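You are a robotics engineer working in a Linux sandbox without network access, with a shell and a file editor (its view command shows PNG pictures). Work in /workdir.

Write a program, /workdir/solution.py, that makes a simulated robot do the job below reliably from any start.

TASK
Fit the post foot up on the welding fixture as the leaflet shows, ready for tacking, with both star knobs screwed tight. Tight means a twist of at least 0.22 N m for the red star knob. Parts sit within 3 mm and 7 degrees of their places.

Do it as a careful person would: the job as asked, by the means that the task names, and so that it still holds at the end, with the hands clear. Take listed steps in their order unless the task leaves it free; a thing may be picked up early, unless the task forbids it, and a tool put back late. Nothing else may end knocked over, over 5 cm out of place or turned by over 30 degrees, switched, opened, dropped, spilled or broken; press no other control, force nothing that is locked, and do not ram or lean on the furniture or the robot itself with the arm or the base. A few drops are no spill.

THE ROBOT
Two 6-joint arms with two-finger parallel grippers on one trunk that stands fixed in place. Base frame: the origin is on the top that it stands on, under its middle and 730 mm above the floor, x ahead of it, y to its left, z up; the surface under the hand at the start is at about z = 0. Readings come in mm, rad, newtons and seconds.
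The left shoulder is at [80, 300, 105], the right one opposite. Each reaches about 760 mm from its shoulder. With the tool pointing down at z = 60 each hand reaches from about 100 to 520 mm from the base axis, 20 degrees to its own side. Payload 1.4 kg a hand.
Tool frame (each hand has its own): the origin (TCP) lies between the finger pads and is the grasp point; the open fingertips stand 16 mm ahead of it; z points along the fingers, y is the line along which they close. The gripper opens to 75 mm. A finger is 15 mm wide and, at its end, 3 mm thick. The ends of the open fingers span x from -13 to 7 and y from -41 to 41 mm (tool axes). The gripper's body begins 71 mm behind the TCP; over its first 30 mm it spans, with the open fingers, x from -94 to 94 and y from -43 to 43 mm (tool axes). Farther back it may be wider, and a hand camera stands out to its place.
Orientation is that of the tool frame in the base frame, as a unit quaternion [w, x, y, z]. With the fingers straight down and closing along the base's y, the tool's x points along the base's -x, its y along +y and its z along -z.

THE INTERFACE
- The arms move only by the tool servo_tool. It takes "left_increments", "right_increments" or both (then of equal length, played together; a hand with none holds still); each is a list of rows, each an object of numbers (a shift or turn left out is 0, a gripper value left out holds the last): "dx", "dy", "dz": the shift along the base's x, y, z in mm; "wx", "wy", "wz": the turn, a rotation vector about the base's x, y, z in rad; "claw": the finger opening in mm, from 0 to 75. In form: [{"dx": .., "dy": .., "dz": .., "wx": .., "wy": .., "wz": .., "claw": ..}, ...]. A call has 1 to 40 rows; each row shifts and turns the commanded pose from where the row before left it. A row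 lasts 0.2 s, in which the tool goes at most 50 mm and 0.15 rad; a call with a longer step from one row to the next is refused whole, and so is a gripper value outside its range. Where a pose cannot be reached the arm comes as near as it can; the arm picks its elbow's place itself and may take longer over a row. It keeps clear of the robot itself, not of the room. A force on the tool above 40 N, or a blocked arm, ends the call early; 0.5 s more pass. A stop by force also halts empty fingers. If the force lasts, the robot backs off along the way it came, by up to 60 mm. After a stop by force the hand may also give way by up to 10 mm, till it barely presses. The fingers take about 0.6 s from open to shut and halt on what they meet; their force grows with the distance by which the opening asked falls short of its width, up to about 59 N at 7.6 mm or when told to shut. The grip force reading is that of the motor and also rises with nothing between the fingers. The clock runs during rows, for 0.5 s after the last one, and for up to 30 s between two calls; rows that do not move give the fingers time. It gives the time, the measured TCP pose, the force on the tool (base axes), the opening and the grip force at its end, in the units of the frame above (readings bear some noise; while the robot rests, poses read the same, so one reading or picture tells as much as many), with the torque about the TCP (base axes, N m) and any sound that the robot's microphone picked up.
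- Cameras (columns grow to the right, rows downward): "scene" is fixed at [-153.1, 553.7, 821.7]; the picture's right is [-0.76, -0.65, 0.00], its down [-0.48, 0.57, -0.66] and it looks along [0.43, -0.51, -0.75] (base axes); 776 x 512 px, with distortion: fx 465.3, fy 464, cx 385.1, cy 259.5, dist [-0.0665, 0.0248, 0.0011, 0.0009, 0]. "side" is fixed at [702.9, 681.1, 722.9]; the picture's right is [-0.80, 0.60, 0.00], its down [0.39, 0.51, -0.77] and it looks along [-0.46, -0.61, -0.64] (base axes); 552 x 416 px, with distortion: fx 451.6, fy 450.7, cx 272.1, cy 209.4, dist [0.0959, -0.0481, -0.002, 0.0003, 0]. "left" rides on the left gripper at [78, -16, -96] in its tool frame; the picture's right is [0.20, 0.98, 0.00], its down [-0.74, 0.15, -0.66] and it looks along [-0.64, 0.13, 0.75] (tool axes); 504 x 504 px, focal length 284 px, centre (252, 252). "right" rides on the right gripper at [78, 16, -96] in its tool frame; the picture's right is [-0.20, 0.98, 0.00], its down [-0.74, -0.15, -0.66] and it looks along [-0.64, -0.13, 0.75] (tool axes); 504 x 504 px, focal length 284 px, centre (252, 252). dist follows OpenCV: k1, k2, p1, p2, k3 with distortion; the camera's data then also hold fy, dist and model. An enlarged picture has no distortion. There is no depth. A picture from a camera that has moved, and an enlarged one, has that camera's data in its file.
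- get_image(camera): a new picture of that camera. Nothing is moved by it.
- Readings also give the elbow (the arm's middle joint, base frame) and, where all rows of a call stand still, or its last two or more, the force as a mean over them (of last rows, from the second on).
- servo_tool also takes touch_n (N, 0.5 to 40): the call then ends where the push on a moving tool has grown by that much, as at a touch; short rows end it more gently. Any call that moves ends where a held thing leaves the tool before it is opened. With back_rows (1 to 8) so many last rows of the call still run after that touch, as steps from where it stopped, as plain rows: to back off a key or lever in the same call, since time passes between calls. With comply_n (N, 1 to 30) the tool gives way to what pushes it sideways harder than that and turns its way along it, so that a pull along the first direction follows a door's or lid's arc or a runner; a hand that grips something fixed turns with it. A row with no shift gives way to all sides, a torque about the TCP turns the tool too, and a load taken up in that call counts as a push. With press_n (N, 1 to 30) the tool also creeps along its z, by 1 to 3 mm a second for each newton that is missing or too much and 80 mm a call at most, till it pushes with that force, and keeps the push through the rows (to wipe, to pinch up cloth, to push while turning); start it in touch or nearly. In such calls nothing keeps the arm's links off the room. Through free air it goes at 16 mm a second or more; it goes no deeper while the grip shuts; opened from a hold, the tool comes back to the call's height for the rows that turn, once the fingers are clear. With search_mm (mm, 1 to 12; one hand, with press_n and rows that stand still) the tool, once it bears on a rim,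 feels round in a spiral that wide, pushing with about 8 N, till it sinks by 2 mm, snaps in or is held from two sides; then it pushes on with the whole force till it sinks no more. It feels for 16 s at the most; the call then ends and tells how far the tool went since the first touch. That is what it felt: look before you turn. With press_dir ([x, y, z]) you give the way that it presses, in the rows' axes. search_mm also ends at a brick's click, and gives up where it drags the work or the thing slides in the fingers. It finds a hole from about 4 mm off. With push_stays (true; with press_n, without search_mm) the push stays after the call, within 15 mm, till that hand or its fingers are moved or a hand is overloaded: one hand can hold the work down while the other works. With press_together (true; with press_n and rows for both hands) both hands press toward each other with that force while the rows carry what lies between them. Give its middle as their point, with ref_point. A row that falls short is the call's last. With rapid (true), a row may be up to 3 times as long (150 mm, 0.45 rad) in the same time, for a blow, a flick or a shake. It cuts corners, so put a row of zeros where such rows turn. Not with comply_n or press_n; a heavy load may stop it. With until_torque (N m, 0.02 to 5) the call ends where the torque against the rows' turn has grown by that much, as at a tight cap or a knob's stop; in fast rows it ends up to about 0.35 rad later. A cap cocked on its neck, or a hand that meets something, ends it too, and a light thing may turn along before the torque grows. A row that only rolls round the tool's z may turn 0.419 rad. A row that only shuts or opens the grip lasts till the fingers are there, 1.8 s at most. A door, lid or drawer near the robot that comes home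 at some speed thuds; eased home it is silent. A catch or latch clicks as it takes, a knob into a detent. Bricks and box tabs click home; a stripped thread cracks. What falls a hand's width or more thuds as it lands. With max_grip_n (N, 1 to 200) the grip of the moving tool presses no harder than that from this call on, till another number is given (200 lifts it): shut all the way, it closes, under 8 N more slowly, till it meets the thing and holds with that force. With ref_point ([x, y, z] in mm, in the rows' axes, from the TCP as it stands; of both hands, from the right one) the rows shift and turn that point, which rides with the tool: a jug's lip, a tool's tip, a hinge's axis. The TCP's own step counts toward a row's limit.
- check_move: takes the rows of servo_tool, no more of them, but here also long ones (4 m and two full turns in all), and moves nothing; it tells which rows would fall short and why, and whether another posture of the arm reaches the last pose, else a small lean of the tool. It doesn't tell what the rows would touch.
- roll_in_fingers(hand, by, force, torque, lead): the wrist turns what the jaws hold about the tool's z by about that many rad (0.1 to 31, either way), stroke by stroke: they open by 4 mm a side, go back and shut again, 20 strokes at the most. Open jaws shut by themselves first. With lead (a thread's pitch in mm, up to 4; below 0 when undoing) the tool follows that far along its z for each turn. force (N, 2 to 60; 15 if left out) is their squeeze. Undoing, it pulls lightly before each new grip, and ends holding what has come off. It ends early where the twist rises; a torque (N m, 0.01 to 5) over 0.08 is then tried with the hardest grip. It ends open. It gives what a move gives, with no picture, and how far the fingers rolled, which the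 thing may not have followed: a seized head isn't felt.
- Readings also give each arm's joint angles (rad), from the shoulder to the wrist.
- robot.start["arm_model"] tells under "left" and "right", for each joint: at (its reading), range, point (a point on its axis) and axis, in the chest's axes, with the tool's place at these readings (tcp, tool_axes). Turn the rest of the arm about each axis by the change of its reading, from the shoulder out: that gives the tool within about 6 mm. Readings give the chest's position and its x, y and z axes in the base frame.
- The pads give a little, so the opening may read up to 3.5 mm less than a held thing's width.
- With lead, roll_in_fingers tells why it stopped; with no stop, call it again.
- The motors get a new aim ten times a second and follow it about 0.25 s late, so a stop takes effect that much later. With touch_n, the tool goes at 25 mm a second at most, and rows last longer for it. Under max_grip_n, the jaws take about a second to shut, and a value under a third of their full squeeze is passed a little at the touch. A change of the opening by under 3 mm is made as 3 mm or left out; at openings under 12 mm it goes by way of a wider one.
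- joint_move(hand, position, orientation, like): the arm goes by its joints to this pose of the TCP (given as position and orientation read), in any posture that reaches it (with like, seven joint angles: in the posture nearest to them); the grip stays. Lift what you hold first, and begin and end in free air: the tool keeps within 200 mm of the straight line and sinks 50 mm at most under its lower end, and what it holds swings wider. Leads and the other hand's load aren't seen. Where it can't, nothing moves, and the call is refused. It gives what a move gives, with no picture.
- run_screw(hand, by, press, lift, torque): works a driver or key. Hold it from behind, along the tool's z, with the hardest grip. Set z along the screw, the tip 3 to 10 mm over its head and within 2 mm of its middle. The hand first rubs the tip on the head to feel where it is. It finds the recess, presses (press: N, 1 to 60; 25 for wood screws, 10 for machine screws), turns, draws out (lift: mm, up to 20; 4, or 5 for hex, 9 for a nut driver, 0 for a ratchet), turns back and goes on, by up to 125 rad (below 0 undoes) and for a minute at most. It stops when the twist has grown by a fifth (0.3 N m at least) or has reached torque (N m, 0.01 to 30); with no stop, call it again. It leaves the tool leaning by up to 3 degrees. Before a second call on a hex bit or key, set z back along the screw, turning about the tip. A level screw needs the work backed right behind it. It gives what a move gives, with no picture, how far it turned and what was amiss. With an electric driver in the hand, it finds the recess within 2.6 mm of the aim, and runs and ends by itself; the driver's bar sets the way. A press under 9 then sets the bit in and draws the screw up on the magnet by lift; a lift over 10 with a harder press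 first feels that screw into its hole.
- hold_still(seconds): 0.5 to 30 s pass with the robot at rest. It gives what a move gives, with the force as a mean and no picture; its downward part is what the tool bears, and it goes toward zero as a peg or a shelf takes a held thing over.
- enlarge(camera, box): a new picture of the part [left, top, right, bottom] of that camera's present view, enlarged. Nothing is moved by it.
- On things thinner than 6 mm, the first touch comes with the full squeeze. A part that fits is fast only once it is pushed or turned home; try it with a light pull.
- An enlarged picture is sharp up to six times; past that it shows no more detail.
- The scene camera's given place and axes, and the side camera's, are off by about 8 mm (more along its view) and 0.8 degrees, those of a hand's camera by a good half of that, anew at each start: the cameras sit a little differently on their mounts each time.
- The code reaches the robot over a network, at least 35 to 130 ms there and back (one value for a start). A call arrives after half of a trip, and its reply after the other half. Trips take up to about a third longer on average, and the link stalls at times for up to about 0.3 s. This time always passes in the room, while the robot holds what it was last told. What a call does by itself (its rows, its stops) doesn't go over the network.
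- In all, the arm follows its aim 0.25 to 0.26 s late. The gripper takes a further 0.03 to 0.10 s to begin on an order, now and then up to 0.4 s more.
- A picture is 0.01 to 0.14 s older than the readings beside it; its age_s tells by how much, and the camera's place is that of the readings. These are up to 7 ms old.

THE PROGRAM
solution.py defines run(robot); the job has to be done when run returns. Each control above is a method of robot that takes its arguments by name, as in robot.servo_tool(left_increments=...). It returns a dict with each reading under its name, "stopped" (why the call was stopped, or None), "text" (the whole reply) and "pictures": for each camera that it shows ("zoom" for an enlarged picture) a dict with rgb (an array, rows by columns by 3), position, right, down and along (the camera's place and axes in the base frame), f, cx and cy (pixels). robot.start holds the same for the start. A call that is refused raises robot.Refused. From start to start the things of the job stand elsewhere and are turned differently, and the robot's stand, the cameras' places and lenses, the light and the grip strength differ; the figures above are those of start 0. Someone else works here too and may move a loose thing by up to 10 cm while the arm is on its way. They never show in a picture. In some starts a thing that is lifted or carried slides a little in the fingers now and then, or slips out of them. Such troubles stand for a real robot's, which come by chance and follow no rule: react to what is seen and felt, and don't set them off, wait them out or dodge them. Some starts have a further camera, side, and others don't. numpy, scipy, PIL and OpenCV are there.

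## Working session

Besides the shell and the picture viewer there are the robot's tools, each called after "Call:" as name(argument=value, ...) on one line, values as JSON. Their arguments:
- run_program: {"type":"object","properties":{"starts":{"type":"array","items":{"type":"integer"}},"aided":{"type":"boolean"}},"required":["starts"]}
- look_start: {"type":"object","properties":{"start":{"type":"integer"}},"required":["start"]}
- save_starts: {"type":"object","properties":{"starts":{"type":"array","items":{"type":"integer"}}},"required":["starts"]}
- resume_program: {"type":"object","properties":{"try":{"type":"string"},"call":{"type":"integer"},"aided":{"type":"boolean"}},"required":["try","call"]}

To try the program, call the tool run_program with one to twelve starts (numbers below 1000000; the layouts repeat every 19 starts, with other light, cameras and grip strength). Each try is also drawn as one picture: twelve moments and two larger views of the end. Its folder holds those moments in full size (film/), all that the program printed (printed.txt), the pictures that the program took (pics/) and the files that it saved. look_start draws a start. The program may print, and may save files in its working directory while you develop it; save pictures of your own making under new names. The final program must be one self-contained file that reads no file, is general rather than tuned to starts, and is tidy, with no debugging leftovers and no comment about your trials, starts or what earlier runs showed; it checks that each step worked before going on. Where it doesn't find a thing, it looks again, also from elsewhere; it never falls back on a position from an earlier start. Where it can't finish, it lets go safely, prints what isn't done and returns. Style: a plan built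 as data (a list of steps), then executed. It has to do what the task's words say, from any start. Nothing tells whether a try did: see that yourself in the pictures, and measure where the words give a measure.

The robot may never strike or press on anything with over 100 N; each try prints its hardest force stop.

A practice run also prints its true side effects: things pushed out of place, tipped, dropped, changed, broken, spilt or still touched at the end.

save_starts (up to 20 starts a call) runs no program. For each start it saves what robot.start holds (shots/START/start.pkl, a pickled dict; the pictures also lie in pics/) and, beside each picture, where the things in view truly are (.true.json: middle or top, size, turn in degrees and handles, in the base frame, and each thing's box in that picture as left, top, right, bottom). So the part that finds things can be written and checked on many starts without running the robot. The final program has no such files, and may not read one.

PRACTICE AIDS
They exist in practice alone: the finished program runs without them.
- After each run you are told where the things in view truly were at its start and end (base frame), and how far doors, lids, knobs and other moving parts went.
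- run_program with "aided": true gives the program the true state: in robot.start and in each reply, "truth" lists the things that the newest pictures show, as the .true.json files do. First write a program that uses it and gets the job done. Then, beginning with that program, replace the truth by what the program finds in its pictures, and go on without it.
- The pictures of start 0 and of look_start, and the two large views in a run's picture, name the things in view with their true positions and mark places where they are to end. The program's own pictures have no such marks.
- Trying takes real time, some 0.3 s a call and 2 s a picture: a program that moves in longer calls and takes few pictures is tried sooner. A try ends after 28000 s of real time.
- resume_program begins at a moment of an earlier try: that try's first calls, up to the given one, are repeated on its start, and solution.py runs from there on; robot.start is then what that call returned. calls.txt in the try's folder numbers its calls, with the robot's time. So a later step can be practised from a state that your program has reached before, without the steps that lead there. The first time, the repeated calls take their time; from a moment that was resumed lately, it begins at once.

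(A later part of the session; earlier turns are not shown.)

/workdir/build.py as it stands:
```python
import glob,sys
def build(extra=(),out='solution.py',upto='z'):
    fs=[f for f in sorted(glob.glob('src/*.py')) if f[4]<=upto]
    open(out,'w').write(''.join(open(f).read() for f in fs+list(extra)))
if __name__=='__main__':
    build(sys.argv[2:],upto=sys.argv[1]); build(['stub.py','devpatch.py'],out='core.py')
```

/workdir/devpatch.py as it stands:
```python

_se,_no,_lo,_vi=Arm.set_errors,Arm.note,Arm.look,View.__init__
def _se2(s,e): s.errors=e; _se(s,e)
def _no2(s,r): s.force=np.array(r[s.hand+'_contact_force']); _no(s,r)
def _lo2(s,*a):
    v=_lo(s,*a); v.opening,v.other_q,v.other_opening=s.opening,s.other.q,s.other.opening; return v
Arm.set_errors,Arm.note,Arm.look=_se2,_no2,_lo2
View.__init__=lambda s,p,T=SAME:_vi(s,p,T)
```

View /workdir/runs/044_start9668/film.png

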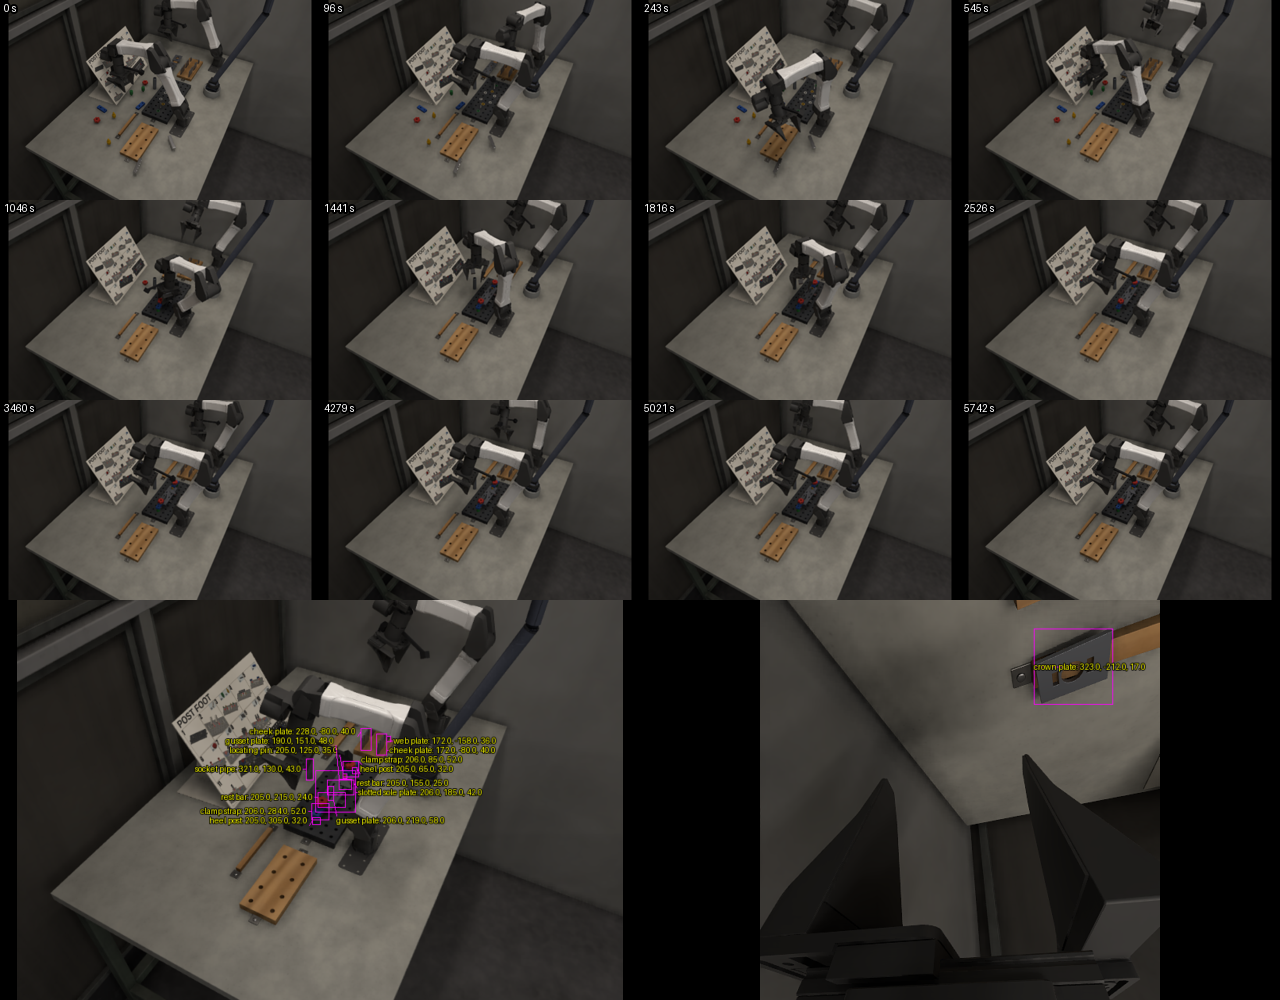

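```bash
cd /workdir && ls; wc -l src/*; cat mk.sh; cat final.py | head -60; ls runs/044_start9668 | head; ls runs/044_start9668/pics | wc -l
```

```text
a.out
an1.py
an2.py
b.out
build.py
c1.py
c10.py
c2.py
c3.py
c4.py
c5.py
c6.py
c7.py
c8.py
c9.py
cases.pkl
core.py
d1.py
d2.py
d3.py
d4.py
d5.py
d6.py
d7.py
dbg.py
dev.py
devlog.py
devpatch.py
e1.py
e2.py
e3.py
e4.py
e41.py
e42.py
e43.py
e44.py
e5.py
ed.py
endc.py
f1.py
f2.py
f3.py
f4.py
f5.py
fc.py
final.py
fitk0.py
fs.py
g1.py
k1.py
k2.py
k3.py
k4.py
kin.py
kin1.py
kv.py
lay.py
lg.py
lib0.py
log0.py
m1.py
m2.py
m3.py
m4.py
m5.py
m6.py
m7.py
mk.sh
mo.py
mos.py
mv0.py
nb.py
nt.sh
o1.py
o2.py
o3.py
o4.py
o5.py
o6.py
opt.py
p1.py
p2.py
p3.py
p4.py
p5.py
p6.py
p7.py
pics
pnp0.py
poses1.py
r1.py
r2.py
runs
sh.py
shots
solution.py
solution_042.py
src
src_0035
src_034
src_037
src_038
src_040
src_041
src_042
start0
stub.py
sv.py
t1.py
t10.py
t11.py
t12.py
t13.py
t14.py
t15.py
t16.py
t17.py
t18.py
t2.out
t2.py
t3.py
t4.py
t5.py
t6.py
t7.py
t8.py
t9.py
u1.py
u10.py
u11.py
u12.py
u13.py
u14.py
u2.py
u3.py
u4.py
u5.py
u6.py
u7.py
u8.py
u9.py
v
x1.py
x10.py
x11.py
x12.py
x13.py
x2.py
x3.py
x4.py
x5.py
x6.py
x7.py
x8.py
x9.py
   115 src/a_math.py
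    59 src/b_kin.py
   148 src/c_shape.py
   208 src/d_parts.py
   248 src/e_vision.py
   112 src/f_world.py
   342 src/g_arm.py
   266 src/h_survey.py
   340 src/i_find.py
   215 src/j_plan.py
    27 src/k_steps.py
   454 src/l_work.py
    21 src/m_main.py
  2555 total
#!/bin/bash
# mk.sh UPTO [try stepindex]
if [ -n "$2" ]; then echo "RESUME=('$2',$3); UPTO=$1" > opt.py; else echo "RESUME=None; UPTO=$1" > opt.py; fi
python3 build.py z devpatch.py devlog.py dev.py opt.py && python3 -c "
import solution,pickle
if solution.RESUME and not solution.RESUME[0].startswith('014'): print('call',pickle.load(open('runs/$2/ckpt.pkl','rb'))[${3:-0}][0])"; rm -f notes.txt
import glob,re,ast
src=''.join(open(f).read() for f in sorted(glob.glob('src/*.py')))
out=''.join(l for l in src.splitlines(True) if not re.match(r'\s*(note|keep)\(',l))
ast.parse(out); assert 'fmt(' not in out and '__import__' not in out
open('solution.py','w').write(out); print(len(out.splitlines()),'lines, longest',max(map(len,out.splitlines())))
calls.txt
film
film.png
pics
printed.txt
solution.py
926
```

```bash
cd /workdir && cat src/l_work.py
```

```text
# ---------------------------------------------------------------- handling the parts

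ENTERED, PLAY, PATIENCE = .5, 1., 12
PRESS = 8.
PITCH, LOBE, WIDE, GRIP_HEIGHT = 1.25, 60, 52, 21.5


class Fitter:
    """Carries out the steps: takes parts up, brings them to their places and checks each move."""

    def __init__(self, arms, world, survey):
        self.arms, self.world, self.survey = arms, world, survey

    def fitted(self):
        return [thing for thing in self.world.things if thing.step]

    def goal(self, step):
        """The step's place, moved half as far as the parts that guide it are off theirs, so that their play does not add up."""
        F = self.world.fixture
        goal = F @ step.place
        guides = [thing for thing in self.fitted() if thing.kind in step.guides]
        if not guides:
            return goal
        marks = apply(goal, box(-15, 15, -15, 15) @ np.eye(2, 3)) + EZ * step.depth
        moved = np.mean([apply(thing.T @ inv(nearest_like(thing.kind, F @ thing.step.place, thing.T)), marks) for thing in guides], 0)
        was, now = ((points - points.mean(0)) @ [1, 1j, 0] for points in (marks, moved))
        return nudge(goal, np.r_[(moved - marks).mean(0)[:2], 0, 0, 0, np.angle(now @ was.conj())] / 2)

    def at_goal(self, thing, step):
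        return norm((thing.T - self.goal(step))[:2, 3]) < 8

    def on_stud(self, thing):
        """Whether the thing is a knob that stands on one of the studs, where the thread may hold it."""
        return thing.T[2, 2] > .98 and any(
            norm(off[:2]) < 5 and off[2] < step.depth + 4 for step in PLAN if step.twist and step.kind is thing.kind
            for off in [gap(self.world.fixture @ step.place, thing.T)])

    # -------- looking

    def feel(self, arm):
        """Check by the opening that the fingers still hold their load."""
        if not self.holds(arm):
            raise Trouble(f"the {arm.load.name} is not in the {arm.hand} hand")

    def see_load(self, arm, views, drift=SAME, widely=False):
        """Measure how the load lies in the fingers: near where it was felt, unless it has plainly slid."""
        thing, tool = arm.load, inv(drift) @ arm.tool()
        T, axes, spin = tool @ inv(arm.grasp), tool[:3, :3], 15 if thing.kind is KNOB else .8
        self.world.unveil(views, thing)
        fit = settle_on(views, thing.kind, T, spread([1.2, .5, 1.2], [.7, 1, spin], axes))
        wide = settle_on(views, thing.kind, T, spread([4, .7, 4], [1.5, 9, spin + 1], axes), 5)
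        note("narrow/wide", round(fit.share, 2), round(wide.share, 2))
        if wide.share > fit.share + (.02 if widely else .3 if thing.kind is BAR else .12):
            fit = wide
        note("load", round(fit.share, 2), round(fit.length), fmt(gap(inv(arm.grasp), inv(tool) @ fit.T)))
        keep(views, [(thing.shape, fit.T)])
        if fit.share < .3:
            raise Trouble(f"the {thing.name} does not show in the {arm.hand} hand")
        arm.grasp = inv(fit.T) @ tool
        thing.T = arm.tool() @ inv(arm.grasp)

    def see_free(self, arm, thing, relief):
        """Measure from above how a free part lies; whether that is about as it was thought to."""
        kind, view = thing.kind, arm.look(thing.middle, 2 * thing.shape.radius + 60)

        def worth(fit):
            wrong_way_up = kind is BAR and abs(fit.T[2, 2]) > .9 and pegs_up(view, fit.T) != (fit.T[2, 2] < 0)
            return fit.share + .08 * math.log(fit.length + 1) + .06 * (fit is fits[0]) - .3 * wrong_way_up

        self.world.unveil([view], thing)
        expected = settle_on([view], kind, thing.T, spread([2.5, 2.5, .6 if thing.depth else 1], [1.5, 1.5, 4]))
        fits = [fit_free([view], kind, expected, relief)]
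        if len(kind.rests) > 1 and not thing.depth:
            fits += [fit for fit in rest_fits(view, kind, thing.middle, relief) if fit.share > .5]
        fit = max(fits, key=worth)
        T = fit.T if fit is fits[0] else nearest_like(kind, fit.T, thing.T)
        note("seen", round(fit.share, 2), round(fit.length), fmt(gap(thing.T, T)), *(["OTHER", round(fits[0].share, 2)] * (fit is not fits[0])))
        keep([view], [(thing.shape, T)])
        if fit.share < .35:
            raise Trouble(f"the {thing.name} is not where it was")
        off, thing.T = gap(thing.T, T), T
        return norm(off[:3]) < 12 and norm(off[3:]) < 20 * DEG

    def both_views(self, arm, thing):
        """Pictures of a part over the fixture from this hand and from the idle one, and this hand's drift."""
        point, span = thing.middle - 3 * EZ, 2 * thing.shape.radius + 80
        arm.other.watch(apply(thing.T, thing.kind.skin[::len(thing.kind.skin) // 40 + 1]))
        views = [arm.look(point, span), arm.other.look(point, span + 30)]
        drift, _ = [bearings(view, self.world, thing) for view in views]
        return views, drift

    # -------- moves

    def take(self, arm, thing, T, grasp, width):
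        """Shut the fingers on a part at the pose T; they square it up and bring it to their middle."""
        off = gap(inv(grasp), inv(arm.tool()) @ T) @ lever(-inv(grasp)[:3, 3]).T
        arm.set_claw(0)
        note("grip", round(arm.opening - width, 1), fmt(off))
        if not -5.5 < arm.opening - width < 3 or arm.opening < 1.2:
            arm.set_claw(max(arm.opening, width) + 2 * GAP)
            raise Trouble(f"the {arm.hand} hand missed the {thing.name}")
        arm.load, arm.meant, arm.width, thing.holder = thing, grasp, width, arm
        arm.grasp = grasp @ inv(nudge(SAME, off * [1, 0, 1, 0, 1, 0]))

    def let_go(self, arm):
        thing, arm.load = arm.load, None
        if thing.holder is arm:
            thing.holder = None
        arm.set_claw(max(arm.width + 2 * GAP, 14))

    def pick(self, thing, move, step):
        arm, world = move.arm, self.world
        relative, top = inv(thing.T) @ move.tool, apply(thing.T, thing.shape.corners)[:, 2].max()
        hover = max(top + 14 - apply(move.tool, (0, 0, 14))[2], 24)
        q, relief, others = arm.solve(move.tool[None]), world.relief(thing), arm.other.rods(arm.other.refuges(world.relief())[-1])
        opening = widest(move.width, lambda opening: arm.room(q, opening, relief, others, spare=0)[0] > 1)
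        arm.travel(arm.raised(q[0], hover), claw=opening, landing=True)
        if not self.see_free(arm, thing, relief):
            return
        tool, thing.origin = thing.T @ relative, thing.middle
        way = unit(EZ - tool[:3, 1] * tool[2, 1])
        near = arm.solve(pose(way * 15) @ tool)
        if norm(gap(tool, move.tool)[:2]) > 3:
            arm.glide(arm.raised(near, hover - 15), landing=True)
        if norm(gap(arm.tool(), tool)[:2]) > 4:
            arm.creep(near)
        arm.follow(arm.line(arm.aim, near, 8.) + arm.line(near, arm.solve(tool), 6.), landing=True)
        if norm(arm.miss[:3]) > 2.2:
            arm.glide(arm.solve(tool), landing=True, free=False)
        try:
            self.take(arm, thing, thing.T, move.grasp, move.width)
        except Trouble:
            if not move.width < 12 or arm.opening < move.width + 2 * GAP + 2:
                raise
            # The fingertips have shut on something wider below a narrow grip.
            tool, thing.T = shift(z=3) @ tool, shift(z=3) @ thing.T
            arm.glide(arm.solve(tool), landing=True)
            self.take(arm, thing, thing.T, move.grasp, move.width)
        if not self.on_stud(thing):
            arm.glide(arm.raised(arm.solve(tool), max(LIFT, thing.depth + 6)), 6., landing=thing.kind.mass > .3)
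        thing.depth = 0.
        self.feel(arm)

    def probe(self, arm, goal, depth, drift, twist):
        """Dip the load again and again where its hole most likely is; the drift with which it went in, if it did."""
        thing, touches = arm.load, []
        heights = apply(goal, thing.shape.corners)[:, 2]
        foot = thing.shape.corners[heights < heights.min() + .2].mean(0)
        spots = np.dstack(np.meshgrid(*[np.arange(-3, 3.1, .25)] * 2))
        belief = np.exp(-dot(spots, spots) / 1.) + .06 * np.exp(-dot(spots, spots) / 5.)

        def posture(height):
            return arm.raised(arm.solve(drift @ shift(*spot, depth + min(height, 0)) @ goal @ arm.grasp), max(height, 0))

        def landed():
            return apply(inv(drift) @ thing.T, foot) - apply(goal, foot) - EZ * depth

        for _ in range(5 if twist else 10):
            spot = spots.reshape(-1, 2)[np.argmax(cv2.GaussianBlur(belief, (0, 0), 2.4))]
            level = np.median(touches) if touches else 0
            arm.dip(posture(max(level, 0) + 4), posture(-min(depth + 1, 10)))
            touch = landed()
            if -ENTERED * min(depth, 10) < touch[2] < min(level, 0) - 1 and not twist:
                arm.glide(posture(-min(depth, 10)), landing=True, free=False)
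            note("dip", spot, touch.round(1), landed()[2].round(1))
            if self.catches(arm, twist) if twist else landed()[2] < -ENTERED * min(depth, 10):
                felt = landed() * [1, 1, 0]
                return pose(unit(felt) * max(norm(felt) - PLAY, 0)) @ drift
            self.feel(arm)
            arm.allow_for(np.r_[(.75 if norm(touch[:2] - spot) > 2 else .45) * (touch[:2] - spot), 0, 0, 0, 0])
            belief *= 1 - .85 * np.exp(-(np.linalg.norm(spots - touch[:2], axis=2) / .8) ** 3)
            touches.append(touch[2])

    def press_home(self, arm, goal, depth, drift):
        """Shake the load down to its goal; whether it got there."""
        for beyond in (3, 9) if depth else (1,):
            arm.glide(arm.solve(drift @ shift(z=-beyond) @ goal @ arm.grasp), 5., landing=True, free=False)
            note("down", round((inv(drift) @ arm.load.T)[2, 3] - goal[2, 3], 1), arm.force)
            if (inv(drift) @ arm.load.T)[2, 3] - goal[2, 3] < np.clip(.4 * depth, 3.5, 7.5):
                return True
        return not depth

    def lower(self, arm, goal, depth, twist):
        """Aim the load at the goal by both hands' cameras and feel it into its hole; the hand's drift."""
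        thing, drift, felt = arm.load, SAME, arm.grasp

        def posture(height):
            return arm.raised(arm.solve(drift @ shift(z=depth + 4) @ goal @ arm.grasp), height - 4)

        arm.travel(posture(17))
        for attempt in range(4):
            if attempt:
                arm.glide(posture(13), 6.)
            arm.allow_for(arm.dip(posture(17 - 4 * bool(attempt)), posture(10 - 3 * bool(attempt))))
            self.feel(arm)
            views, drift = self.both_views(arm, thing)
            arm.grasp = felt
            self.see_load(arm, views, drift, widely=attempt % 2)
            if twist:
                self.clear_for_rolling(arm)
            entered = self.probe(arm, goal, depth, drift, twist) if depth else drift
            if entered is not None and (twist or self.press_home(arm, goal, depth, entered)):
                return entered
        arm.glide(posture(17))
        raise Trouble(f"the {thing.name} would not go in")

    def leave(self, arm, goal, depth):
        """Let the load go at its goal, lift the hand and see that it sits there."""
        thing = arm.load
        self.let_go(arm)
        thing.T, thing.depth = goal, depth
        arm.glide(arm.raised(arm.aim, 35), 7.)
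        if depth and not self.sits(arm, thing, goal):
            raise Trouble(f"the {thing.name} does not sit in its place")

    def put(self, thing, move, goal, depth):
        goal = nearest_like(thing.kind, goal, move.tool @ inv(move.arm.meant))
        self.lower(move.arm, goal, depth, 0.)
        self.leave(move.arm, goal, depth)

    def fasten(self, thing, move, goal, depth, twist):
        """Start the knob on its stud, with room to roll the hand forward, and screw it tight."""
        arm, drift = move.arm, SAME
        goal = nearest_like(thing.kind, goal, move.tool @ inv(arm.meant))
        self.clear_for_rolling(arm)
        if not (self.on_stud(thing) and self.catches(arm, twist)):
            first, last = arm.sweep(shift(z=depth) @ goal @ arm.grasp, WIDE)
            drift = self.lower(arm, goal @ turn(EZ, np.clip(LOBE + 15 - last, 0, -first)), depth, twist)
        seat = (drift @ goal)[2, 3]
        self.screw(arm, seat, np.clip(thing.T[2, 3] - seat + 2, 0, depth), twist)
        self.leave(arm, pose(goal[:3, 3], plumb(arm.tool() @ DOWN)[:3, :3]), depth)

    def sits(self, arm, thing, goal):
        """Whether both hands' cameras show the part at the goal; if so, note just where it is."""
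        thing.T = goal
        views, _ = self.both_views(arm, thing)
        doubt = spread([1, 1, 2], [2, 2, 15 if thing.kind is KNOB else 1.5])
        fit = settle_on(self.world.unveil(views, thing), thing.kind, goal, doubt)
        crest = shift(z=thing.shape.high[2])
        off = gap(goal @ crest, fit.T @ crest)
        note("sits", round(fit.share, 2), round(fit.length), fmt(off))
        keep(views, [(thing.shape, fit.T)])
        if fit.share < .4 or norm(off[:2]) > 3 or not -3.5 < off[2] < 2.5 or norm(off[3:5]) > 5 * DEG:
            return False
        if thing.kind is BAR and pegs_up(views[0], fit.T):
            note("PEGS UP")
            return False
        thing.T = settle_on(views, thing.kind, nudge(goal, off * [1, 1, 0, 0, 0, 1]), spread([.5, .5, .03], [.05, .05, 1])).T
        return True

    def clear_for_rolling(self, arm):
        q = arm.solve(plumb(arm.tool()) @ yaws(24))
        arm.other.make_way(q[slack(q) > -.1])

    def catches(self, arm, twist):
        """Give the knob a short turn on its stud, and tell by a light pull whether the thread has taken it."""
        centre = plumb(arm.tool())
        end = min(arm.sweep(centre, arm.width)[1], LOBE)
        stopped = arm.roll(shift(z=-4) @ centre, 0, end, until_torque=twist)
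        self.feel(arm)
        arm.trace([shift(z=height) @ (plumb(arm.tool()) if stopped else centre @ turn(EZ, end)) for height in (0, 3, 6, 9)])
        note("pull", round(arm.tool()[2, 3] - centre[2, 3], 1))
        self.feel(arm)
        return arm.tool()[2, 3] < centre[2, 3] + 3.5

    def screw(self, arm, seat, travel, twist):
        """Run the knob down to the height seat by strokes, then turn it on in small steps until it holds the twist."""
        centre = plumb(arm.tool())
        arm.trace([centre @ shift(z=depth) for depth in (-2, -1, 0)])
        angle, turned, small_steps, tight = 0., 0., 0, 0
        centre[2, 3] = seat + travel + GRIP_HEIGHT
        first, last = arm.sweep(centre, WIDE)
        note("sweep", first, last)

        def rolled(near):
            return near + rotvec((inv(centre @ turn(EZ, near)) @ arm.tool())[:3, :3])[2] / DEG

        while tight < 2:
            if turned * PITCH / 360 > travel + 4 or last - first < LOBE + 10:
                raise Trouble("the knob does not get tight")
            here = centre @ shift(z=min(turned * PITCH / 360, travel))
            if last - angle < (5 if small_steps else 15) or not turned:
                now = rolled(angle)
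                angle = now - LOBE * max((now - first) // LOBE, 0)
                arm.set_claw(WIDE)
                arm.roll(here, now, angle, 14, rapid=True)
                arm.set_claw(0)
            if arm.opening < arm.width - 8:
                raise Trouble("the knob has slipped out of the fingers")
            end, stopped = angle + 5 if small_steps else last, None
            if small_steps:
                arm.roll(here, angle, end)
            else:
                far = turned * PITCH / 360 < travel - 2.5
                stopped = arm.roll(here, angle, end, 14 if far else 7, PITCH, rapid=far, until_torque=twist)
                end = rolled((angle + end) / 2) if stopped else end
            tight = tight + 1 + (arm.twist > 1.25 * twist) if small_steps and arm.twist > twist else 0
            small_steps = 10 if stopped or arm.twist > twist / 2 else max(small_steps - 1, 0)
            turned, angle = turned + max(end - angle, 1), end
            note(f"{turned:.0f}:{arm.twist}/{arm.opening:.0f}", *([(arm.tool()[:3, 3] - here[:3, 3]).round()] if not small_steps else []))

    def seat(self, thing, move, step):
        if step.twist:
            self.fasten(thing, move, self.goal(step), step.depth, step.twist)
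        else:
            self.put(thing, move, self.goal(step), step.depth)
        thing.step = step

    def park(self, thing, move, step):
        self.put(thing, move, move.tool @ inv(move.arm.meant), move.more)

    def drag(self, thing, move, step):
        """Press the shut fingers on a part, draw it into the open and look for it there."""
        arm, pressed = move.arm, shift(z=-PRESS) @ move.tool
        arm.set_claw(0)
        arm.travel(arm.raised(arm.solve(move.tool), 25), landing=True)
        arm.trace([shift(z=height) @ pressed for height in np.linspace(25 + PRESS, 0, 9)]
                  + [pose(way) @ pressed for way in np.linspace(np.zeros(3), move.more, 14)])
        note("dragged", arm.force, (arm.tool()[:3, 3] - move.tool[:3, 3] - move.more).round(1))
        arm.glide(arm.raised(arm.aim, 40), 7.)
        self.world.things.remove(thing)
        self.survey.search(thing.kind, thing.middle + move.more)

    def reach_in(self, taker, thing, grasp):
        """Bring the open fingers round a part that the other hand holds, by looking at it; where it was seen."""
        seen = thing.T
        for distance in (46, 30, 30, 30):
            taker.creep(taker.solve(seen @ grasp @ shift(z=-distance)))
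            view = taker.look(thing.middle, 2 * thing.shape.radius + 50)
            fit = settle_on(self.world.unveil([view], thing), thing.kind, seen, spread(1.5, 1.))
            note("other", round(fit.share, 2), fmt(gap(thing.T, fit.T)))
            keep([view], [(thing.shape, fit.T)])
            seen = fit.T if fit.share > .45 else seen
            if distance < 40:
                taker.creep(taker.solve(seen @ grasp))
                note("at", fmt(gap(seen @ grasp, taker.tool())))
                if norm(gap(seen @ grasp, taker.tool())[:3]) < 3.5:
                    return seen
        raise Blocked(taker, taker.aim, f"cannot get its fingers round the {thing.name}")

    def hand_over(self, thing, move, step):
        giver, taker, (grasp, width) = move.arm, move.arm.other, move.more
        place, back = move.tool @ inv(giver.meant), shift(z=-BACK_OFF)
        opening = widest(width, lambda opening: hands_apart(giver, giver.meant, giver.width, taker, grasp, opening - 2 * GAP) > 3)
        taker.withdraw()
        giver.travel(giver.solve(move.tool @ back))
        taker.travel(taker.solve(place @ grasp @ back), claw=opening)
        giver.settle(giver.solve(move.tool))
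        self.feel(giver)
        self.see_load(giver, [giver.look(thing.middle, 2 * thing.shape.radius + 50)])
        try:
            self.take(taker, thing, self.reach_in(taker, thing, grasp), grasp, width)
            self.let_go(giver)
        finally:
            empty = giver if thing.holder is taker else taker
            if empty is taker:
                taker.set_claw(opening)
            empty.glide(empty.solve(empty.tool(empty.aim) @ back), 7.)
        taker.glide(taker.solve(place @ grasp @ back))
        giver.withdraw()
        self.feel(taker)

    def set_down(self, thing):
        """Lay the load on a free spot of the table: as it would rest there, or else just under the upright hand."""
        arm, kind, relief, spots = thing.holder, thing.kind, self.world.relief(), self.survey.table(35.)
        resting = sorted((rest @ like @ arm.grasp for rest in kind.rests for like in kind.symmetries), key=lambda tool: tool[2, 2])
        held = np.r_[apply(inv(arm.grasp), kind.shape.corners), fingers_shape(round(arm.opening)).corners]
        places = np.array([shift(x, y) @ yaw for x, y, _ in spots[relief.height(spots, 2) < 12] for yaw in yaws(8)])
        for upright in [pose(R=tool[:3, :3]) for tool in resting[:3] if tool[2, 2] < -.5] + [DOWN]:
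            tools = places @ shift(z=3 - apply(upright, held)[:, 2].min()) @ upright
            q = arm.solve(tools)
            cost = arm.strain(q, arm.solve(shift(z=LIFT) @ tools)) + np.linalg.norm(tools[:, :2, 3] - (250, 0), axis=1) / 100
            for i in np.argsort(cost)[:100]:
                if np.isfinite(cost[i]) and arm.room(q[i:i + 1], arm.width + 2 * GAP, relief)[0]:
                    arm.travel(q[i], landing=True)
                    return self.let_go(arm)
        raise Trouble(f"there is no room to put the {thing.name} down")

    def holds(self, arm):
        return -5.5 < arm.opening - arm.width < 3 + 3 * (arm.load.kind is KNOB) and arm.opening > 1.2

    def free_hands(self):
        """Put down what the hands still hold, open them and lift them clear."""
        for arm in self.arms:
            if arm.load and self.holds(arm) and not self.on_stud(arm.load):
                self.set_down(arm.load)
            elif arm.load:
                self.let_go(arm)
            if arm.tool()[2, 3] < 130:
                with contextlib.suppress(Blocked):
                    arm.glide(arm.raised(arm.aim, 50), 7.)

    def recover(self, thing, step, arm):
        """After a trouble: free the hands and find out where the part now is."""
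        self.free_hands()
        goal = nearest_like(thing.kind, self.goal(step), thing.T)
        if self.at_goal(thing, step) and not step.twist and self.sits(arm, thing, goal):
            thing.step = step
            return thing
        self.world.things.remove(thing)
        return self.survey.search(thing.kind, thing.middle, thing.origin)

    def choose(self, step):
        """Of the free parts of the step's kind, the one farthest to its side."""
        side = step.place[1, 3] + step.place[0, 3]
        free = [thing for thing in self.world.things if thing.kind is step.kind and not thing.step]
        return max(free, key=lambda thing: (thing.middle[1] + .1 * thing.middle[0]) * side) if free else self.survey.search(step.kind)

    def carry_out(self, step):
        """Bring a part of the step's kind to its place, trying anew after each trouble."""
        thing, lost, failures, patience, why = None, False, 0, PATIENCE, "no move led to the goal"
        for arm in self.arms:
            arm.barred.clear()
        while not (thing and thing.step):
            if patience < 0:
                raise Trouble(why)
            try:
                if thing not in self.world.things:
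                    thing, lost = self.choose(step), False
                if lost:
                    thing, lost = self.recover(thing, step, arm), False
                    continue
                move = next_move(self.arms, self.world, thing, self.goal(step), step.depth, bool(step.twist), failures)
                if not thing.holder and (not np.isfinite(move.cost) or failures % 4 == 3 and not thing.depth):
                    move = min(move._replace(cost=move.cost + 100), dragging(self.arms, self.world, thing), key=lambda move: move.cost)
                if not np.isfinite(move.cost):
                    raise Trouble(f"there is no way to move the {thing.name}")
                note("\n" + move.action, thing.name, move.arm.hand, round(move.cost, 1))
                arm, patience = move.arm, patience - .2
                getattr(self, move.action)(thing, move, step)
            except (Trouble, ValueError) as trouble:
                note("\nTROUBLE", trouble if isinstance(trouble, Trouble) else __import__("traceback").format_exc()[-500:])
                print(f"While fitting {step.name}: {trouble}.")
                failures, patience, why = failures + 1, patience - getattr(trouble, "weight", 1), str(trouble)
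                blocked = isinstance(trouble, Blocked)
                if blocked:
                    trouble.arm.barred.append(trouble.q)
                if thing and thing.holder:
                    lost = failures % 2 == 0 or not self.holds(thing.holder)
                else:
                    lost = lost or not blocked or bool(thing) and self.at_goal(thing, step)


def widest(width, fits):
    """The opening with which to go round something of this width: a generous one if it fits."""
    return next((opening for opening in (min(width + 24, 75), min(width + 16, 75)) if fits(opening)), width + 2 * GAP)


def nearest_like(kind, T, near):
    """Of the poses in which the part looks just as at T, the one turned most like the pose near."""
    turns = T @ (yaws(360) if kind.round else kind.symmetries)
    return turns[np.argmax((turns[:, :3, :3] * near[:3, :3]).sum((1, 2)))]
```

```bash
cd /workdir && cat src/j_plan.py src/k_steps.py src/m_main.py; head -3 runs/044_start9668/calls.txt | cut -c1-300
```

```text
# ---------------------------------------------------------------- choosing grasps and moves

PAD = np.array([(x, 0, z) for z in range(-11, 14, 2) for x in range(5, -12, -2) if x > -6.5 - (14 - z) * .85], float)
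GAP, LIFT, BACK_OFF = 5., 22., 85.
PARKING_COST, PASSING_COST, SHIFTING_COST = 4., 9., 80.
Move = collections.namedtuple("Move", "cost action arm tool grasp width more", defaults=[None] * 4)
SKEWS = np.array([shift(z=9) @ turn(EX, angle) @ shift(z=-9) for angle in (-24, -12, 12, 24)])


def hand_distance(hand, opening, points):
    """How far points in the tool's frame are from the hand."""
    camera = np.linalg.norm(points - apply(MOUNTS[hand], (0, 0, -12)), axis=-1) - 24
    return np.min([fingers_shape(round(opening)).distance(points), body_shape(round(opening)).distance(points), camera], 0)


@functools.lru_cache(None)
def grasps(kind):
    """The ways to hold a part: tool poses in its frame, the widths gripped, and costs that rise as the pads bear less."""
    table = []
    for axis, width, points in kind.grips:
        sides = (1,) if len(kind.symmetries) > 1 and not axis[2] else (1, -1)
        for point, side, angle, depth in itertools.product(points, sides, range(0, 360, 10), (16.5, 13, 10, 6, 1)):
            z = rot(axis * angle * DEG) @ (EX if axis[2] else -EZ)
            G = pose(point - depth * z, np.array([cross(axis * side, z), axis * side, z]).T)
            bearing = PAD[np.all([kind.shape.distance(apply(G, PAD + EY * s * (width / 2 - 1.2))) < 0 for s in (1, -1)], 0)]
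            if len(bearing) >= 9 and hand_distance("left", width + 2 * GAP, apply(inv(G), kind.skin[::3])).min() > 3:
                leverage = norm(apply(G, bearing.mean(0)) - kind.shape.middle)
                table.append((G, width, 14 / len(bearing) + 2 / bearing.std(0).max() + leverage / 60 + 2 * (depth > 14)
                              + 1.5 * (kind.round and width < 12)))
    return tuple(np.array(column) for column in zip(*table))


class Holds:
    """Ways for one arm to hold a part, each with the cost of its moves so far and the first one's tool pose and grasp."""

    def __init__(self, arm, kind, G, width, cost, first=None):
        keep = np.isfinite(cost)
        self.arm, self.kind, self.G, self.width, self.cost = arm, kind, G[keep], width[keep], cost[keep]
        self.first, self.least = None if first is None else first[keep], cost.min(initial=np.inf)

    def dearer(self, extra, first=None):
        return Holds(self.arm, self.kind, self.G, self.width, self.cost + extra, self.first if first is None else first)

    def through(self, T, rise, relief, watched=False, skew=SAME):
        """Those of them with which the part can be at the pose T, and that much above it."""
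        arm, held = self.arm, self.kind.symmetries[:, None] @ self.G
        tools = T @ held @ skew
        q, high = arm.solve(tools), arm.solve(shift(z=rise + 20) @ tools)
        tilt = np.arccos(np.clip(-tools[..., 2, 2], -1, 1))
        costs = np.where(tilt < 1.75, arm.strain(q, arm.solve(shift(z=rise) @ tools)) + tilt ** 2, np.inf)
        costs += (5 if watched else 1.5) * np.maximum(.55 + tools[..., 2, :3] @ arm.mount[:3, 2], 0)
        others = arm.other.rods(arm.other.refuges(relief)[-1])
        for width in np.unique(self.width):
            chosen = np.isfinite(costs) & (self.width == width)
            if chosen.any():
                room = arm.room(q[chosen], width + 2 * GAP, relief, others)
                above = np.nan_to_num(np.minimum(*arm.clearance(high[chosen], width + 2 * GAP, others)), nan=99)
                costs[chosen] += np.array([np.inf, 1.2, .3, 0])[room * (above > 4)]
        best, each = costs.argmin(0), np.arange(len(self.G))
        return self.dearer(costs[best, each], np.stack([tools, held], 2)[best, each] if self.first is None else None)

    def move(self, action):
        if not len(self.G):
            return Move(np.inf, action, self.arm)
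        best = self.cost.argmin()
        return Move(self.least, action, self.arm, *self.first[best], self.width[best])


def parkings(kind, world, relief):
    """Free places between the arms to put a part down, with the depth to which it goes in."""
    F = world.fixture
    slots = [(F @ step.place, step.depth) for step in PLAN if step.kind is kind and kind in (GUSSET, CHEEK, WEB)]
    places = [(T, depth) for T, depth in slots if relief.ground(T[:3, 3]) < T[2, 3] + 2]
    if kind in (BAR, POST, PIN):
        spots = [shift(x, y) @ turn(EZ, yaw) for y in range(-150, 151, 30) for x, yaw in
                 (((-60, 90), (60, 90), (-30, 0)) if kind is BAR else ((-60, 0), (60, 0)))]
        spots = [(F @ T, 13., DECK) for T in spots if np.abs(apply(T, kind.shape.corners)[:, 1]).max() < 165]
    else:
        rests = kind.rests[:2 if kind is GUSSET else 1]
        spots = [(shift(x, y) @ turn(EZ, yaw) @ rest, 0., 0.) for x in range(130, 470, 35) for y in range(-120, 121, 40)
                 for rest in rests for yaw in range(0, 360 // (len(kind.symmetries) if rest[2, 2] > .9 else 1), 45)]
    for T, depth, level in sorted(spots, key=lambda spot: max(norm(spot[0][:3, 3] - shoulder(hand)) for hand in SIDE)):
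        outline = (apply(T, kind.skin)[:, None] + np.c_[circle(6, sides=4), np.zeros(4)]).reshape(-1, 3)
        if relief.height(outline).max() < level + 6 and len(places) < (8 if kind.round else 32):
            places.append((T, depth))
    return places


MEETINGS = np.array([pose((x, 0, z), from_quaternion(q)) for x, z in ((250, 230), (330, 230), (290, 290))
                     for q in unit(np.random.default_rng(2).normal(size=(1200, 4)))])


def hands_apart(giver, A, giver_width, taker, B, taker_width):
    """How far two hands at the poses A and B stay from each other as they come and go."""
    least = np.inf
    for out_a, out_b in ((0, 0), (0, 18), (18, 0), (0, 45), (45, 0)):
        relative = inv(A @ shift(z=-out_a)) @ B @ shift(z=-out_b)
        for one, width, two, width_two, T in ((giver, giver_width, taker, taker_width, relative),
                                              (taker, taker_width, giver, giver_width, inv(relative))):
            points = apply(T, hand_points(two.hand, round(width_two + GAP))[0][::2])
            least = min(least, hand_distance(one.hand, width + GAP, points).min() - GAP / 2)
            if least < 2:
                return least
    return least


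def passing(givers, takers, relief, action):
    """The best way to pass the part in the air from one of the givers' holds to one of the takers'."""
    giver, taker, kind = givers.arm, takers.arm, givers.kind
    best, dice = Move(np.inf, action, giver), np.random.default_rng(3)
    if not len(givers.G) or not len(takers.G):
        return best
    a, b, s = (dice.integers(len(table), size=6000) for table in (givers.G, takers.G, kind.symmetries))
    a, b, s = np.unique([a, b, s], axis=1)
    A, B = givers.G[a], kind.symmetries[s] @ takers.G[b]
    costs = givers.cost[a] + takers.cost[b] + PASSING_COST
    pads = np.linalg.norm(apply(A, [(0, 0, 8)]) - apply(B, [(0, 0, 8)]), axis=2)[:, 0]
    awkward = 2 * np.maximum(dot(A[:, :3, 2], B[:, :3, 2]) + .3, 0) + np.maximum(24 - pads, 0) / 4
    tried, places = 0, MEETINGS @ pose(-kind.shape.middle)
    for i in np.argsort(costs + awkward + dice.uniform(0, 1, len(a)))[:1200]:
        widths = givers.width[a[i]], takers.width[b[i]]
        apart = hands_apart(giver, A[i], widths[0], taker, B[i], widths[1])
        if apart < 2:
            continue
        hands = (giver, places @ A[i], widths[0]), (taker, places @ B[i], widths[1])
        postures = [(arm.solve(tools), arm.solve(tools @ shift(z=-BACK_OFF))) for arm, tools, _ in hands]
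        total = costs[i] + 6 / min(apart, 12) + giver.strain(*postures[0]) + taker.strain(*postures[1])
        total += sum(1.5 * np.maximum(tools[:, :3, 2] @ [0, SIDE[arm.hand], .7] + .6, 0) for arm, tools, _ in hands)
        for m in np.argsort(total)[:3]:
            if total[m] < best.cost and all(arm.room(np.array([q[m] for q in own]), width + 2 * GAP, relief,
                                                     arm.other.rods(others[0][m])[:4]).min() == 3
                                            for (arm, _, width), own, others in zip(hands, postures, postures[::-1])):
                first = (hands[0][1][m], A[i]) if givers.first is None else givers.first[a[i]]
                best = Move(total[m], action, giver, *first, widths[0], (B[i], widths[1]))
        tried += 1
        if tried > 60:
            break
    return best


def dragging(arms, world, thing):
    """The best way to draw a part into the open by its top."""
    shape, relief, best = thing.shape, world.relief(thing), Move(np.inf, "drag", arms[0])
    column, skin = thing.middle + np.outer(np.arange(50, -5, -.5), EZ), apply(thing.T, thing.kind.skin)
    crest = column[np.argmax(shape.distance(apply(inv(thing.T), column)) < 0)]
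    tools = pose(crest) @ np.concatenate([yaws(18) @ turn(EY, tilt) for tilt in (0, -20, -40)]) @ DOWN @ shift(z=-14)
    ring = thing.middle + np.c_[circle(shape.radius + 12), np.zeros(24)]
    for way, arm in itertools.product(np.c_[np.r_[circle(25, sides=12), circle(50, sides=12)], np.zeros(24)], arms):
        swept = skin + np.linspace(.3 * way, way, 8)[:, None]
        if np.mean(relief.ground(swept) > swept[..., 2] + 3) > .003:
            continue
        ends = [arm.solve(pose(offset) @ tools) for offset in (0 * way, way / 2, way, LIFT * EZ)]
        crowded = np.mean(relief.ground(ring + way) > skin[:, 2].min() + 3)
        remote = max(abs(norm((crest + way - shoulder(arm.hand))[:2]) - 290) - 80, 0)
        costs = arm.strain(*ends) + 2 * (1 + tools[:, 2, 2]) + norm(way) / 50 + 12 * crowded + remote / 20
        for i in np.argsort(costs)[:6]:
            if costs[i] < best.cost and arm.room(np.array([q[i] for q in ends]), 0, relief).all():
                best = Move(costs[i], "drag", arm, tools[i], more=way)
    return best


def next_move(arms, world, thing, goal, depth, straight, failures=0):
    """The first move on the cheapest way to get a part to its goal: at once, by putting it down for a new
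    grasp, or by passing it from hand to hand; failing all these, it is only picked up, to be laid down in the open.
    A straight grasp at the goal is one along the part's axis."""
    kind, holder, relief = thing.kind, thing.holder, world.relief(thing)
    G, width, cost = grasps(kind)
    variety = np.random.default_rng(failures).uniform(0, max(failures - 1, 0), len(G))
    every = [Holds(arm, kind, G, width, cost + variety) for arm in arms]

    def finishing(holds):
        if straight:
            rolls = np.mean(slack(holds.arm.solve(goal @ shift(z=30) @ DOWN @ yaws(72))) > .06)
            holds = holds.dearer(np.where((holds.G[:, 2, 2] > -.995) | (rolls < .25), np.inf, 40 * max(.6 - rolls, 0)))
        return holds.through(goal, depth + 8, relief, True)

    def cheapest(moves):
        return min(moves, key=lambda move: move.cost)

    def action(name):
        return name if holder else "pick"

    if holder:
        starts = [Holds(holder, kind, holder.meant[None], np.array([holder.width]), np.zeros(1))]
    else:
        starts = [holds.through(thing.T, max(LIFT, thing.depth + 6), relief) for holds in every]
        if not any(len(holds.G) for holds in starts):
            starts = [holds.dearer(np.where((holds.width * abs(skew[1, 2]) < 7) | (failures % 2 == 1), 6 * abs(skew[1, 2]), np.inf))
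                      .through(thing.T, LIFT, relief, skew=skew) for holds in every for skew in SKEWS]
    best = cheapest(finishing(holds).move(action("seat")) for holds in starts)
    if best.cost < min(holds.least for holds in starts) + PARKING_COST + 2:
        return best
    ends, stops = [finishing(holds) for holds in every], []
    for T, sunk_in in parkings(kind, world, relief):
        arrive = cheapest(holds.through(T, sunk_in + 8, relief, True).move(action("park")) for holds in starts)
        leave = min(holds.through(T, LIFT, relief).least for holds in ends)
        stops.append((arrive._replace(more=sunk_in), leave, T, sunk_in))
        best = cheapest([best, stops[-1][0]._replace(cost=arrive.cost + leave + PARKING_COST)])
    if best.cost < min(holds.least for holds in starts) + min(holds.least for holds in ends) + PASSING_COST:
        return best
    best = cheapest([best] + [passing(givers, takers, relief, action("hand_over"))
                              for givers in starts for takers in ends if takers.arm is not givers.arm])
    if np.isfinite(best.cost):
        return best
    for _, leave, T, sunk_in in sorted(stops, key=lambda stop: stop[1])[:2]:
        for givers in starts:
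            takers = every[arms.index(givers.arm.other)].through(T, sunk_in + 8, relief, True).dearer(leave + PARKING_COST)
            best = cheapest([best, passing(givers, takers, relief, action("hand_over"))])
    for arrive, _, T, _ in sorted(stops, key=lambda stop: stop[0].cost)[:4]:
        for holds, takers in zip(every, ends[::-1]):
            onward = passing(holds.through(T, LIFT, relief), takers, relief, "pick")
            best = cheapest([best, arrive._replace(cost=arrive.cost + PARKING_COST + onward.cost)])
    return best if holder else cheapest([best] + [holds.dearer(SHIFTING_COST).move("pick") for holds in starts])


# ---------------------------------------------------------------- the plan

class Step:
    """A part's place on the fixture, how far it slides down into it, the kinds of parts that guide it there,
    and the twist to which it is screwed."""

    def __init__(self, kind, x, y, z, yaw=0, depth=13., guides=(), twist=0.):
        self.kind, self.place = kind, shift(x, y, z) @ turn(EZ, yaw)
        self.depth, self.guides, self.twist = depth, guides, twist
        self.name = f"the {kind.name} at ({x}, {y})"


PLAN = [
    Step(BAR, 0, 30, 0), Step(BAR, 0, -30, 0),
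    Step(POST, 0, 120, 0), Step(POST, 0, -120, 0),
    Step(PIN, 0, 60, 0), Step(PIN, 0, -60, 0),
    Step(SOLE, 0, 0, 14, depth=18.),
    Step(STRAP, 0, 90, 22, depth=20.), Step(STRAP, 0, -90, 22, yaw=180, depth=20.),
    Step(KNOB, 0, 90, 34, depth=8., twist=.42), Step(KNOB, 0, -90, 34, depth=8., twist=.42),
    Step(GUSSET, 0, 35, 22, yaw=180, depth=7., guides=(SOLE,)), Step(GUSSET, 0, -35, 22, depth=7., guides=(SOLE,)),
    Step(CHEEK, 15, 0, 22, depth=7., guides=(SOLE,)), Step(CHEEK, -15, 0, 22, depth=7., guides=(SOLE,)),
    Step(WEB, 0, 17, 22, yaw=90, depth=50., guides=(CHEEK,)), Step(WEB, 0, -17, 22, yaw=90, depth=50., guides=(CHEEK,)),
    Step(CROWN, 0, 0, 72, depth=9., guides=(WEB,)),
    Step(PIPE, 0, 0, 22, depth=56., guides=(CROWN,)),
]


def run(robot):
    world = World()
    arms = [Arm(robot, hand, world) for hand in SIDE]
    arms[0].other, arms[1].other = arms[1], arms[0]
    survey = Survey(arms, world)
    fitter = Fitter(arms, world, survey)
    to_do = list(PLAN)
    try:
        survey.explore()
        while to_do:
            fitter.carry_out(to_do[0])
            to_do.pop(0)
    except Exception as trouble:
        print(f"Stopped, for {trouble}. Not fitted:", "; ".join(step.name for step in to_do))
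    for withdraw in [fitter.free_hands] + [arm.withdraw for arm in arms]:
        try:
            withdraw()
        except Trouble as trouble:
            print(f"The hands could not be drawn back, for {trouble}.")
1 2.7 s servo_tool
2 8.1 s servo_tool
3 8.2 s get_image
```

```bash
cd /workdir && grep -n "roll\|hold_still\|joint_move" runs/044_start9668/calls.txt | head; ls runs/044_start9668/pics | grep png | awk '{printf "%s ",$0}' | cut -c1-3500; echo; awk '{c[$4]++} END{for(k in c) print k,c[k]}' runs/044_start9668/calls.txt; cat mos.py; ls -la runs/044_start9668/film
```

```text
000_left.png 000_right.png 000_scene.png 000_side.png 004_left.png 007_left.png 010_left.png 014_left.png 018_left.png 023_left.png 028_left.png 033_right.png 037_right.png 042_right.png 046_right.png 050_right.png 053_right.png 055_right.png 059_right.png 063_left.png 066_left.png 068_left.png 071_left.png 073_left.png 075_left.png 078_left.png 081_left.png 084_left.png 087_left.png 090_left.png 092_left.png 095_left.png 098_left.png 1002_zoom.png 1003_zoom.png 1011_zoom.png 1012_zoom.png 1015_left.png 1018_left.png 1020_left.png 1023_left.png 1026_left.png 1029_left.png 1031_left.png 1034_left.png 1037_left.png 103_right.png 1040_left.png 1042_left.png 1045_left.png 1048_left.png 1051_left.png 1053_left.png 1056_right.png 1058_right.png 1060_right.png 1063_right.png 1065_right.png 1067_right.png 1070_right.png 1072_right.png 1075_right.png 1077_right.png 107_right.png 1080_right.png 1082_right.png 1086_zoom.png 1089_zoom.png 1092_zoom.png 1095_zoom.png 1098_zoom.png 1100_zoom.png 1104_zoom.png 1107_zoom.png 1110_zoom.png 1114_zoom.png 1117_zoom.png 1119_zoom.png 111_right.png 1122_left.png 1124_left.png 1127_left.png 1129_left.png 1131_left.png 1133_left.png 1135_left.png 1138_left.png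 1140_left.png 1143_left.png 1146_left.png 1148_left.png 114_right.png 1150_left.png 1152_left.png 1154_left.png 1156_left.png 1158_left.png 1162_left.png 1164_left.png 1167_right.png 1169_right.png 1172_right.png 1174_right.png 1177_right.png 1179_right.png 117_right.png 1181_right.png 1183_right.png 1186_zoom.png 1189_zoom.png 1191_zoom.png 1193_zoom.png 1196_zoom.png 1199_zoom.png 119_right.png 1203_zoom.png 1205_zoom.png 1208_zoom.png 1210_zoom.png 1213_zoom.png 1216_zoom.png 1219_left.png 1222_left.png 1224_left.png 1227_left.png 122_right.png 1230_left.png 1233_left.png 1235_left.png 1237_left.png 1240_left.png 1243_left.png 1245_left.png 1248_left.png 1252_left.png 1255_left.png 1257_left.png 1260_right.png 1262_right.png 1264_right.png 1267_right.png 1269_right.png 126_right.png 1271_right.png 1274_right.png 1276_right.png 1279_right.png 1281_right.png 1284_right.png 1286_right.png 1289_zoom.png 1292_zoom.png 1295_zoom.png 1297_zoom.png 1300_zoom.png 1302_zoom.png 1305_zoom.png 1307_zoom.png 1309_zoom.png 1313_zoom.png 1316_zoom.png 1319_zoom.png 131_zoom.png 1321_left.png 1323_left.png 1325_left.png 1327_left.png 1330_left.png 1333_left.png 1335_left.png 1338_left.png 1341_left.png 1344_left.png 1346_left.png 1348_left.png 1350_left.png 1352_left.png 1354_left.png 1356_left.png 135_zoom.png 1360_left.png 1362_left.png 1365_right.png 1368_right.png 1370_right.png 1373_right.png 1376_right.png 1378_right.png 1380_right.png 1382_right.png 1385_zoom.png 1388_zoom.png 138_zoom.png 1391_zoom.png 1394_zoom.png 1397_zoom.png 1400_zoom.png 1402_zoom.png 1405_zoom.png 1409_zoom.png 1414_zoom.png 1417_zoom.png 1420_zoom.png 1423_left.png 1426_left.png 1428_left.png 142_zoom.png 1431_left.png 1434_left.png 1437_left.png 1439_left.png 1441_left.png 1444_left.png 1447_left.png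 1449_left.png 1452_left.png 1455_left.png 1458_left.png 1460_left.png 1463_right.png 1465_right.png 1467_right.png 1470_right.png 1472_right.png 1474_right.png 1478_right.png 1480_right.png 1483_right.png 1485_right.png 1488_right.png 1490_right.png 1493_zoom.png 1496_zoom.png 1499_zoom.png 149_zoom.png 1501_zoom.png 1504_zoom.png 1506_zoom.png 150_zoom.png 1510_zoom.png 1513_zoom.png 1516_zoom.png 1519_zoom.png 1521_zoom.png 1524_zoom.png 1529_left.png 1531_left.png 1533_left.png 1535_

get_image 247
servo_tool 1088
enlarge 212
import cv2,numpy as np,glob,json,sys
def mosaic(basef,zs,S):
    b=json.load(open(basef[:-3]+'json'));base=cv2.imread(basef)
    M=cv2.resize(base,None,fx=S,fy=S)
    for f in zs:
        j=json.load(open(f[:-3]+'json')); im=cv2.imread(f)
        k=b['f']*S/j['f']
        A=np.array([[k,0,b['cx']*S-k*j['cx']],[0,k,b['cy']*S-k*j['cy']]])
        w=cv2.warpAffine(im,A,M.shape[1::-1],flags=cv2.INTER_CUBIC); m=cv2.warpAffine(np.ones(im.shape[:2],np.uint8),A,M.shape[1::-1],flags=cv2.INTER_NEAREST)
        m=cv2.erode(m,np.ones((3,3)))
        M[m>0]=w[m>0]
    return M
total 2536
drwxr-xr-x 2 agent agent   4096 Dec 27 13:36 .
drwxr-xr-x 4 agent agent   4096 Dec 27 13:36 ..
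-rw-r--r-- 1 agent agent 223022 Jan  1  1970 00_0s.png
-rw-r--r-- 1 agent agent 213334 Jan  1  1970 01_96s.png
-rw-r--r-- 1 agent agent 213157 Jan  1  1970 02_243s.png
-rw-r--r-- 1 agent agent 212688 Jan  1  1970 03_545s.png
-rw-r--r-- 1 agent agent 210698 Jan  1  1970 04_1046s.png
-rw-r--r-- 1 agent agent 212259 Jan  1  1970 05_1441s.png
-rw-r--r-- 1 agent agent 212541 Jan  1  1970 06_1816s.png
-rw-r--r-- 1 agent agent 212818 Jan  1  1970 07_2526s.png
-rw-r--r-- 1 agent agent 212380 Jan  1  1970 08_3460s.png
-rw-r--r-- 1 agent agent 211407 Jan  1  1970 09_4279s.png
-rw-r--r-- 1 agent agent 210793 Jan  1  1970 10_5021s.png
-rw-r--r-- 1 agent agent 224017 Jan  1  1970 11_5742s.png
```

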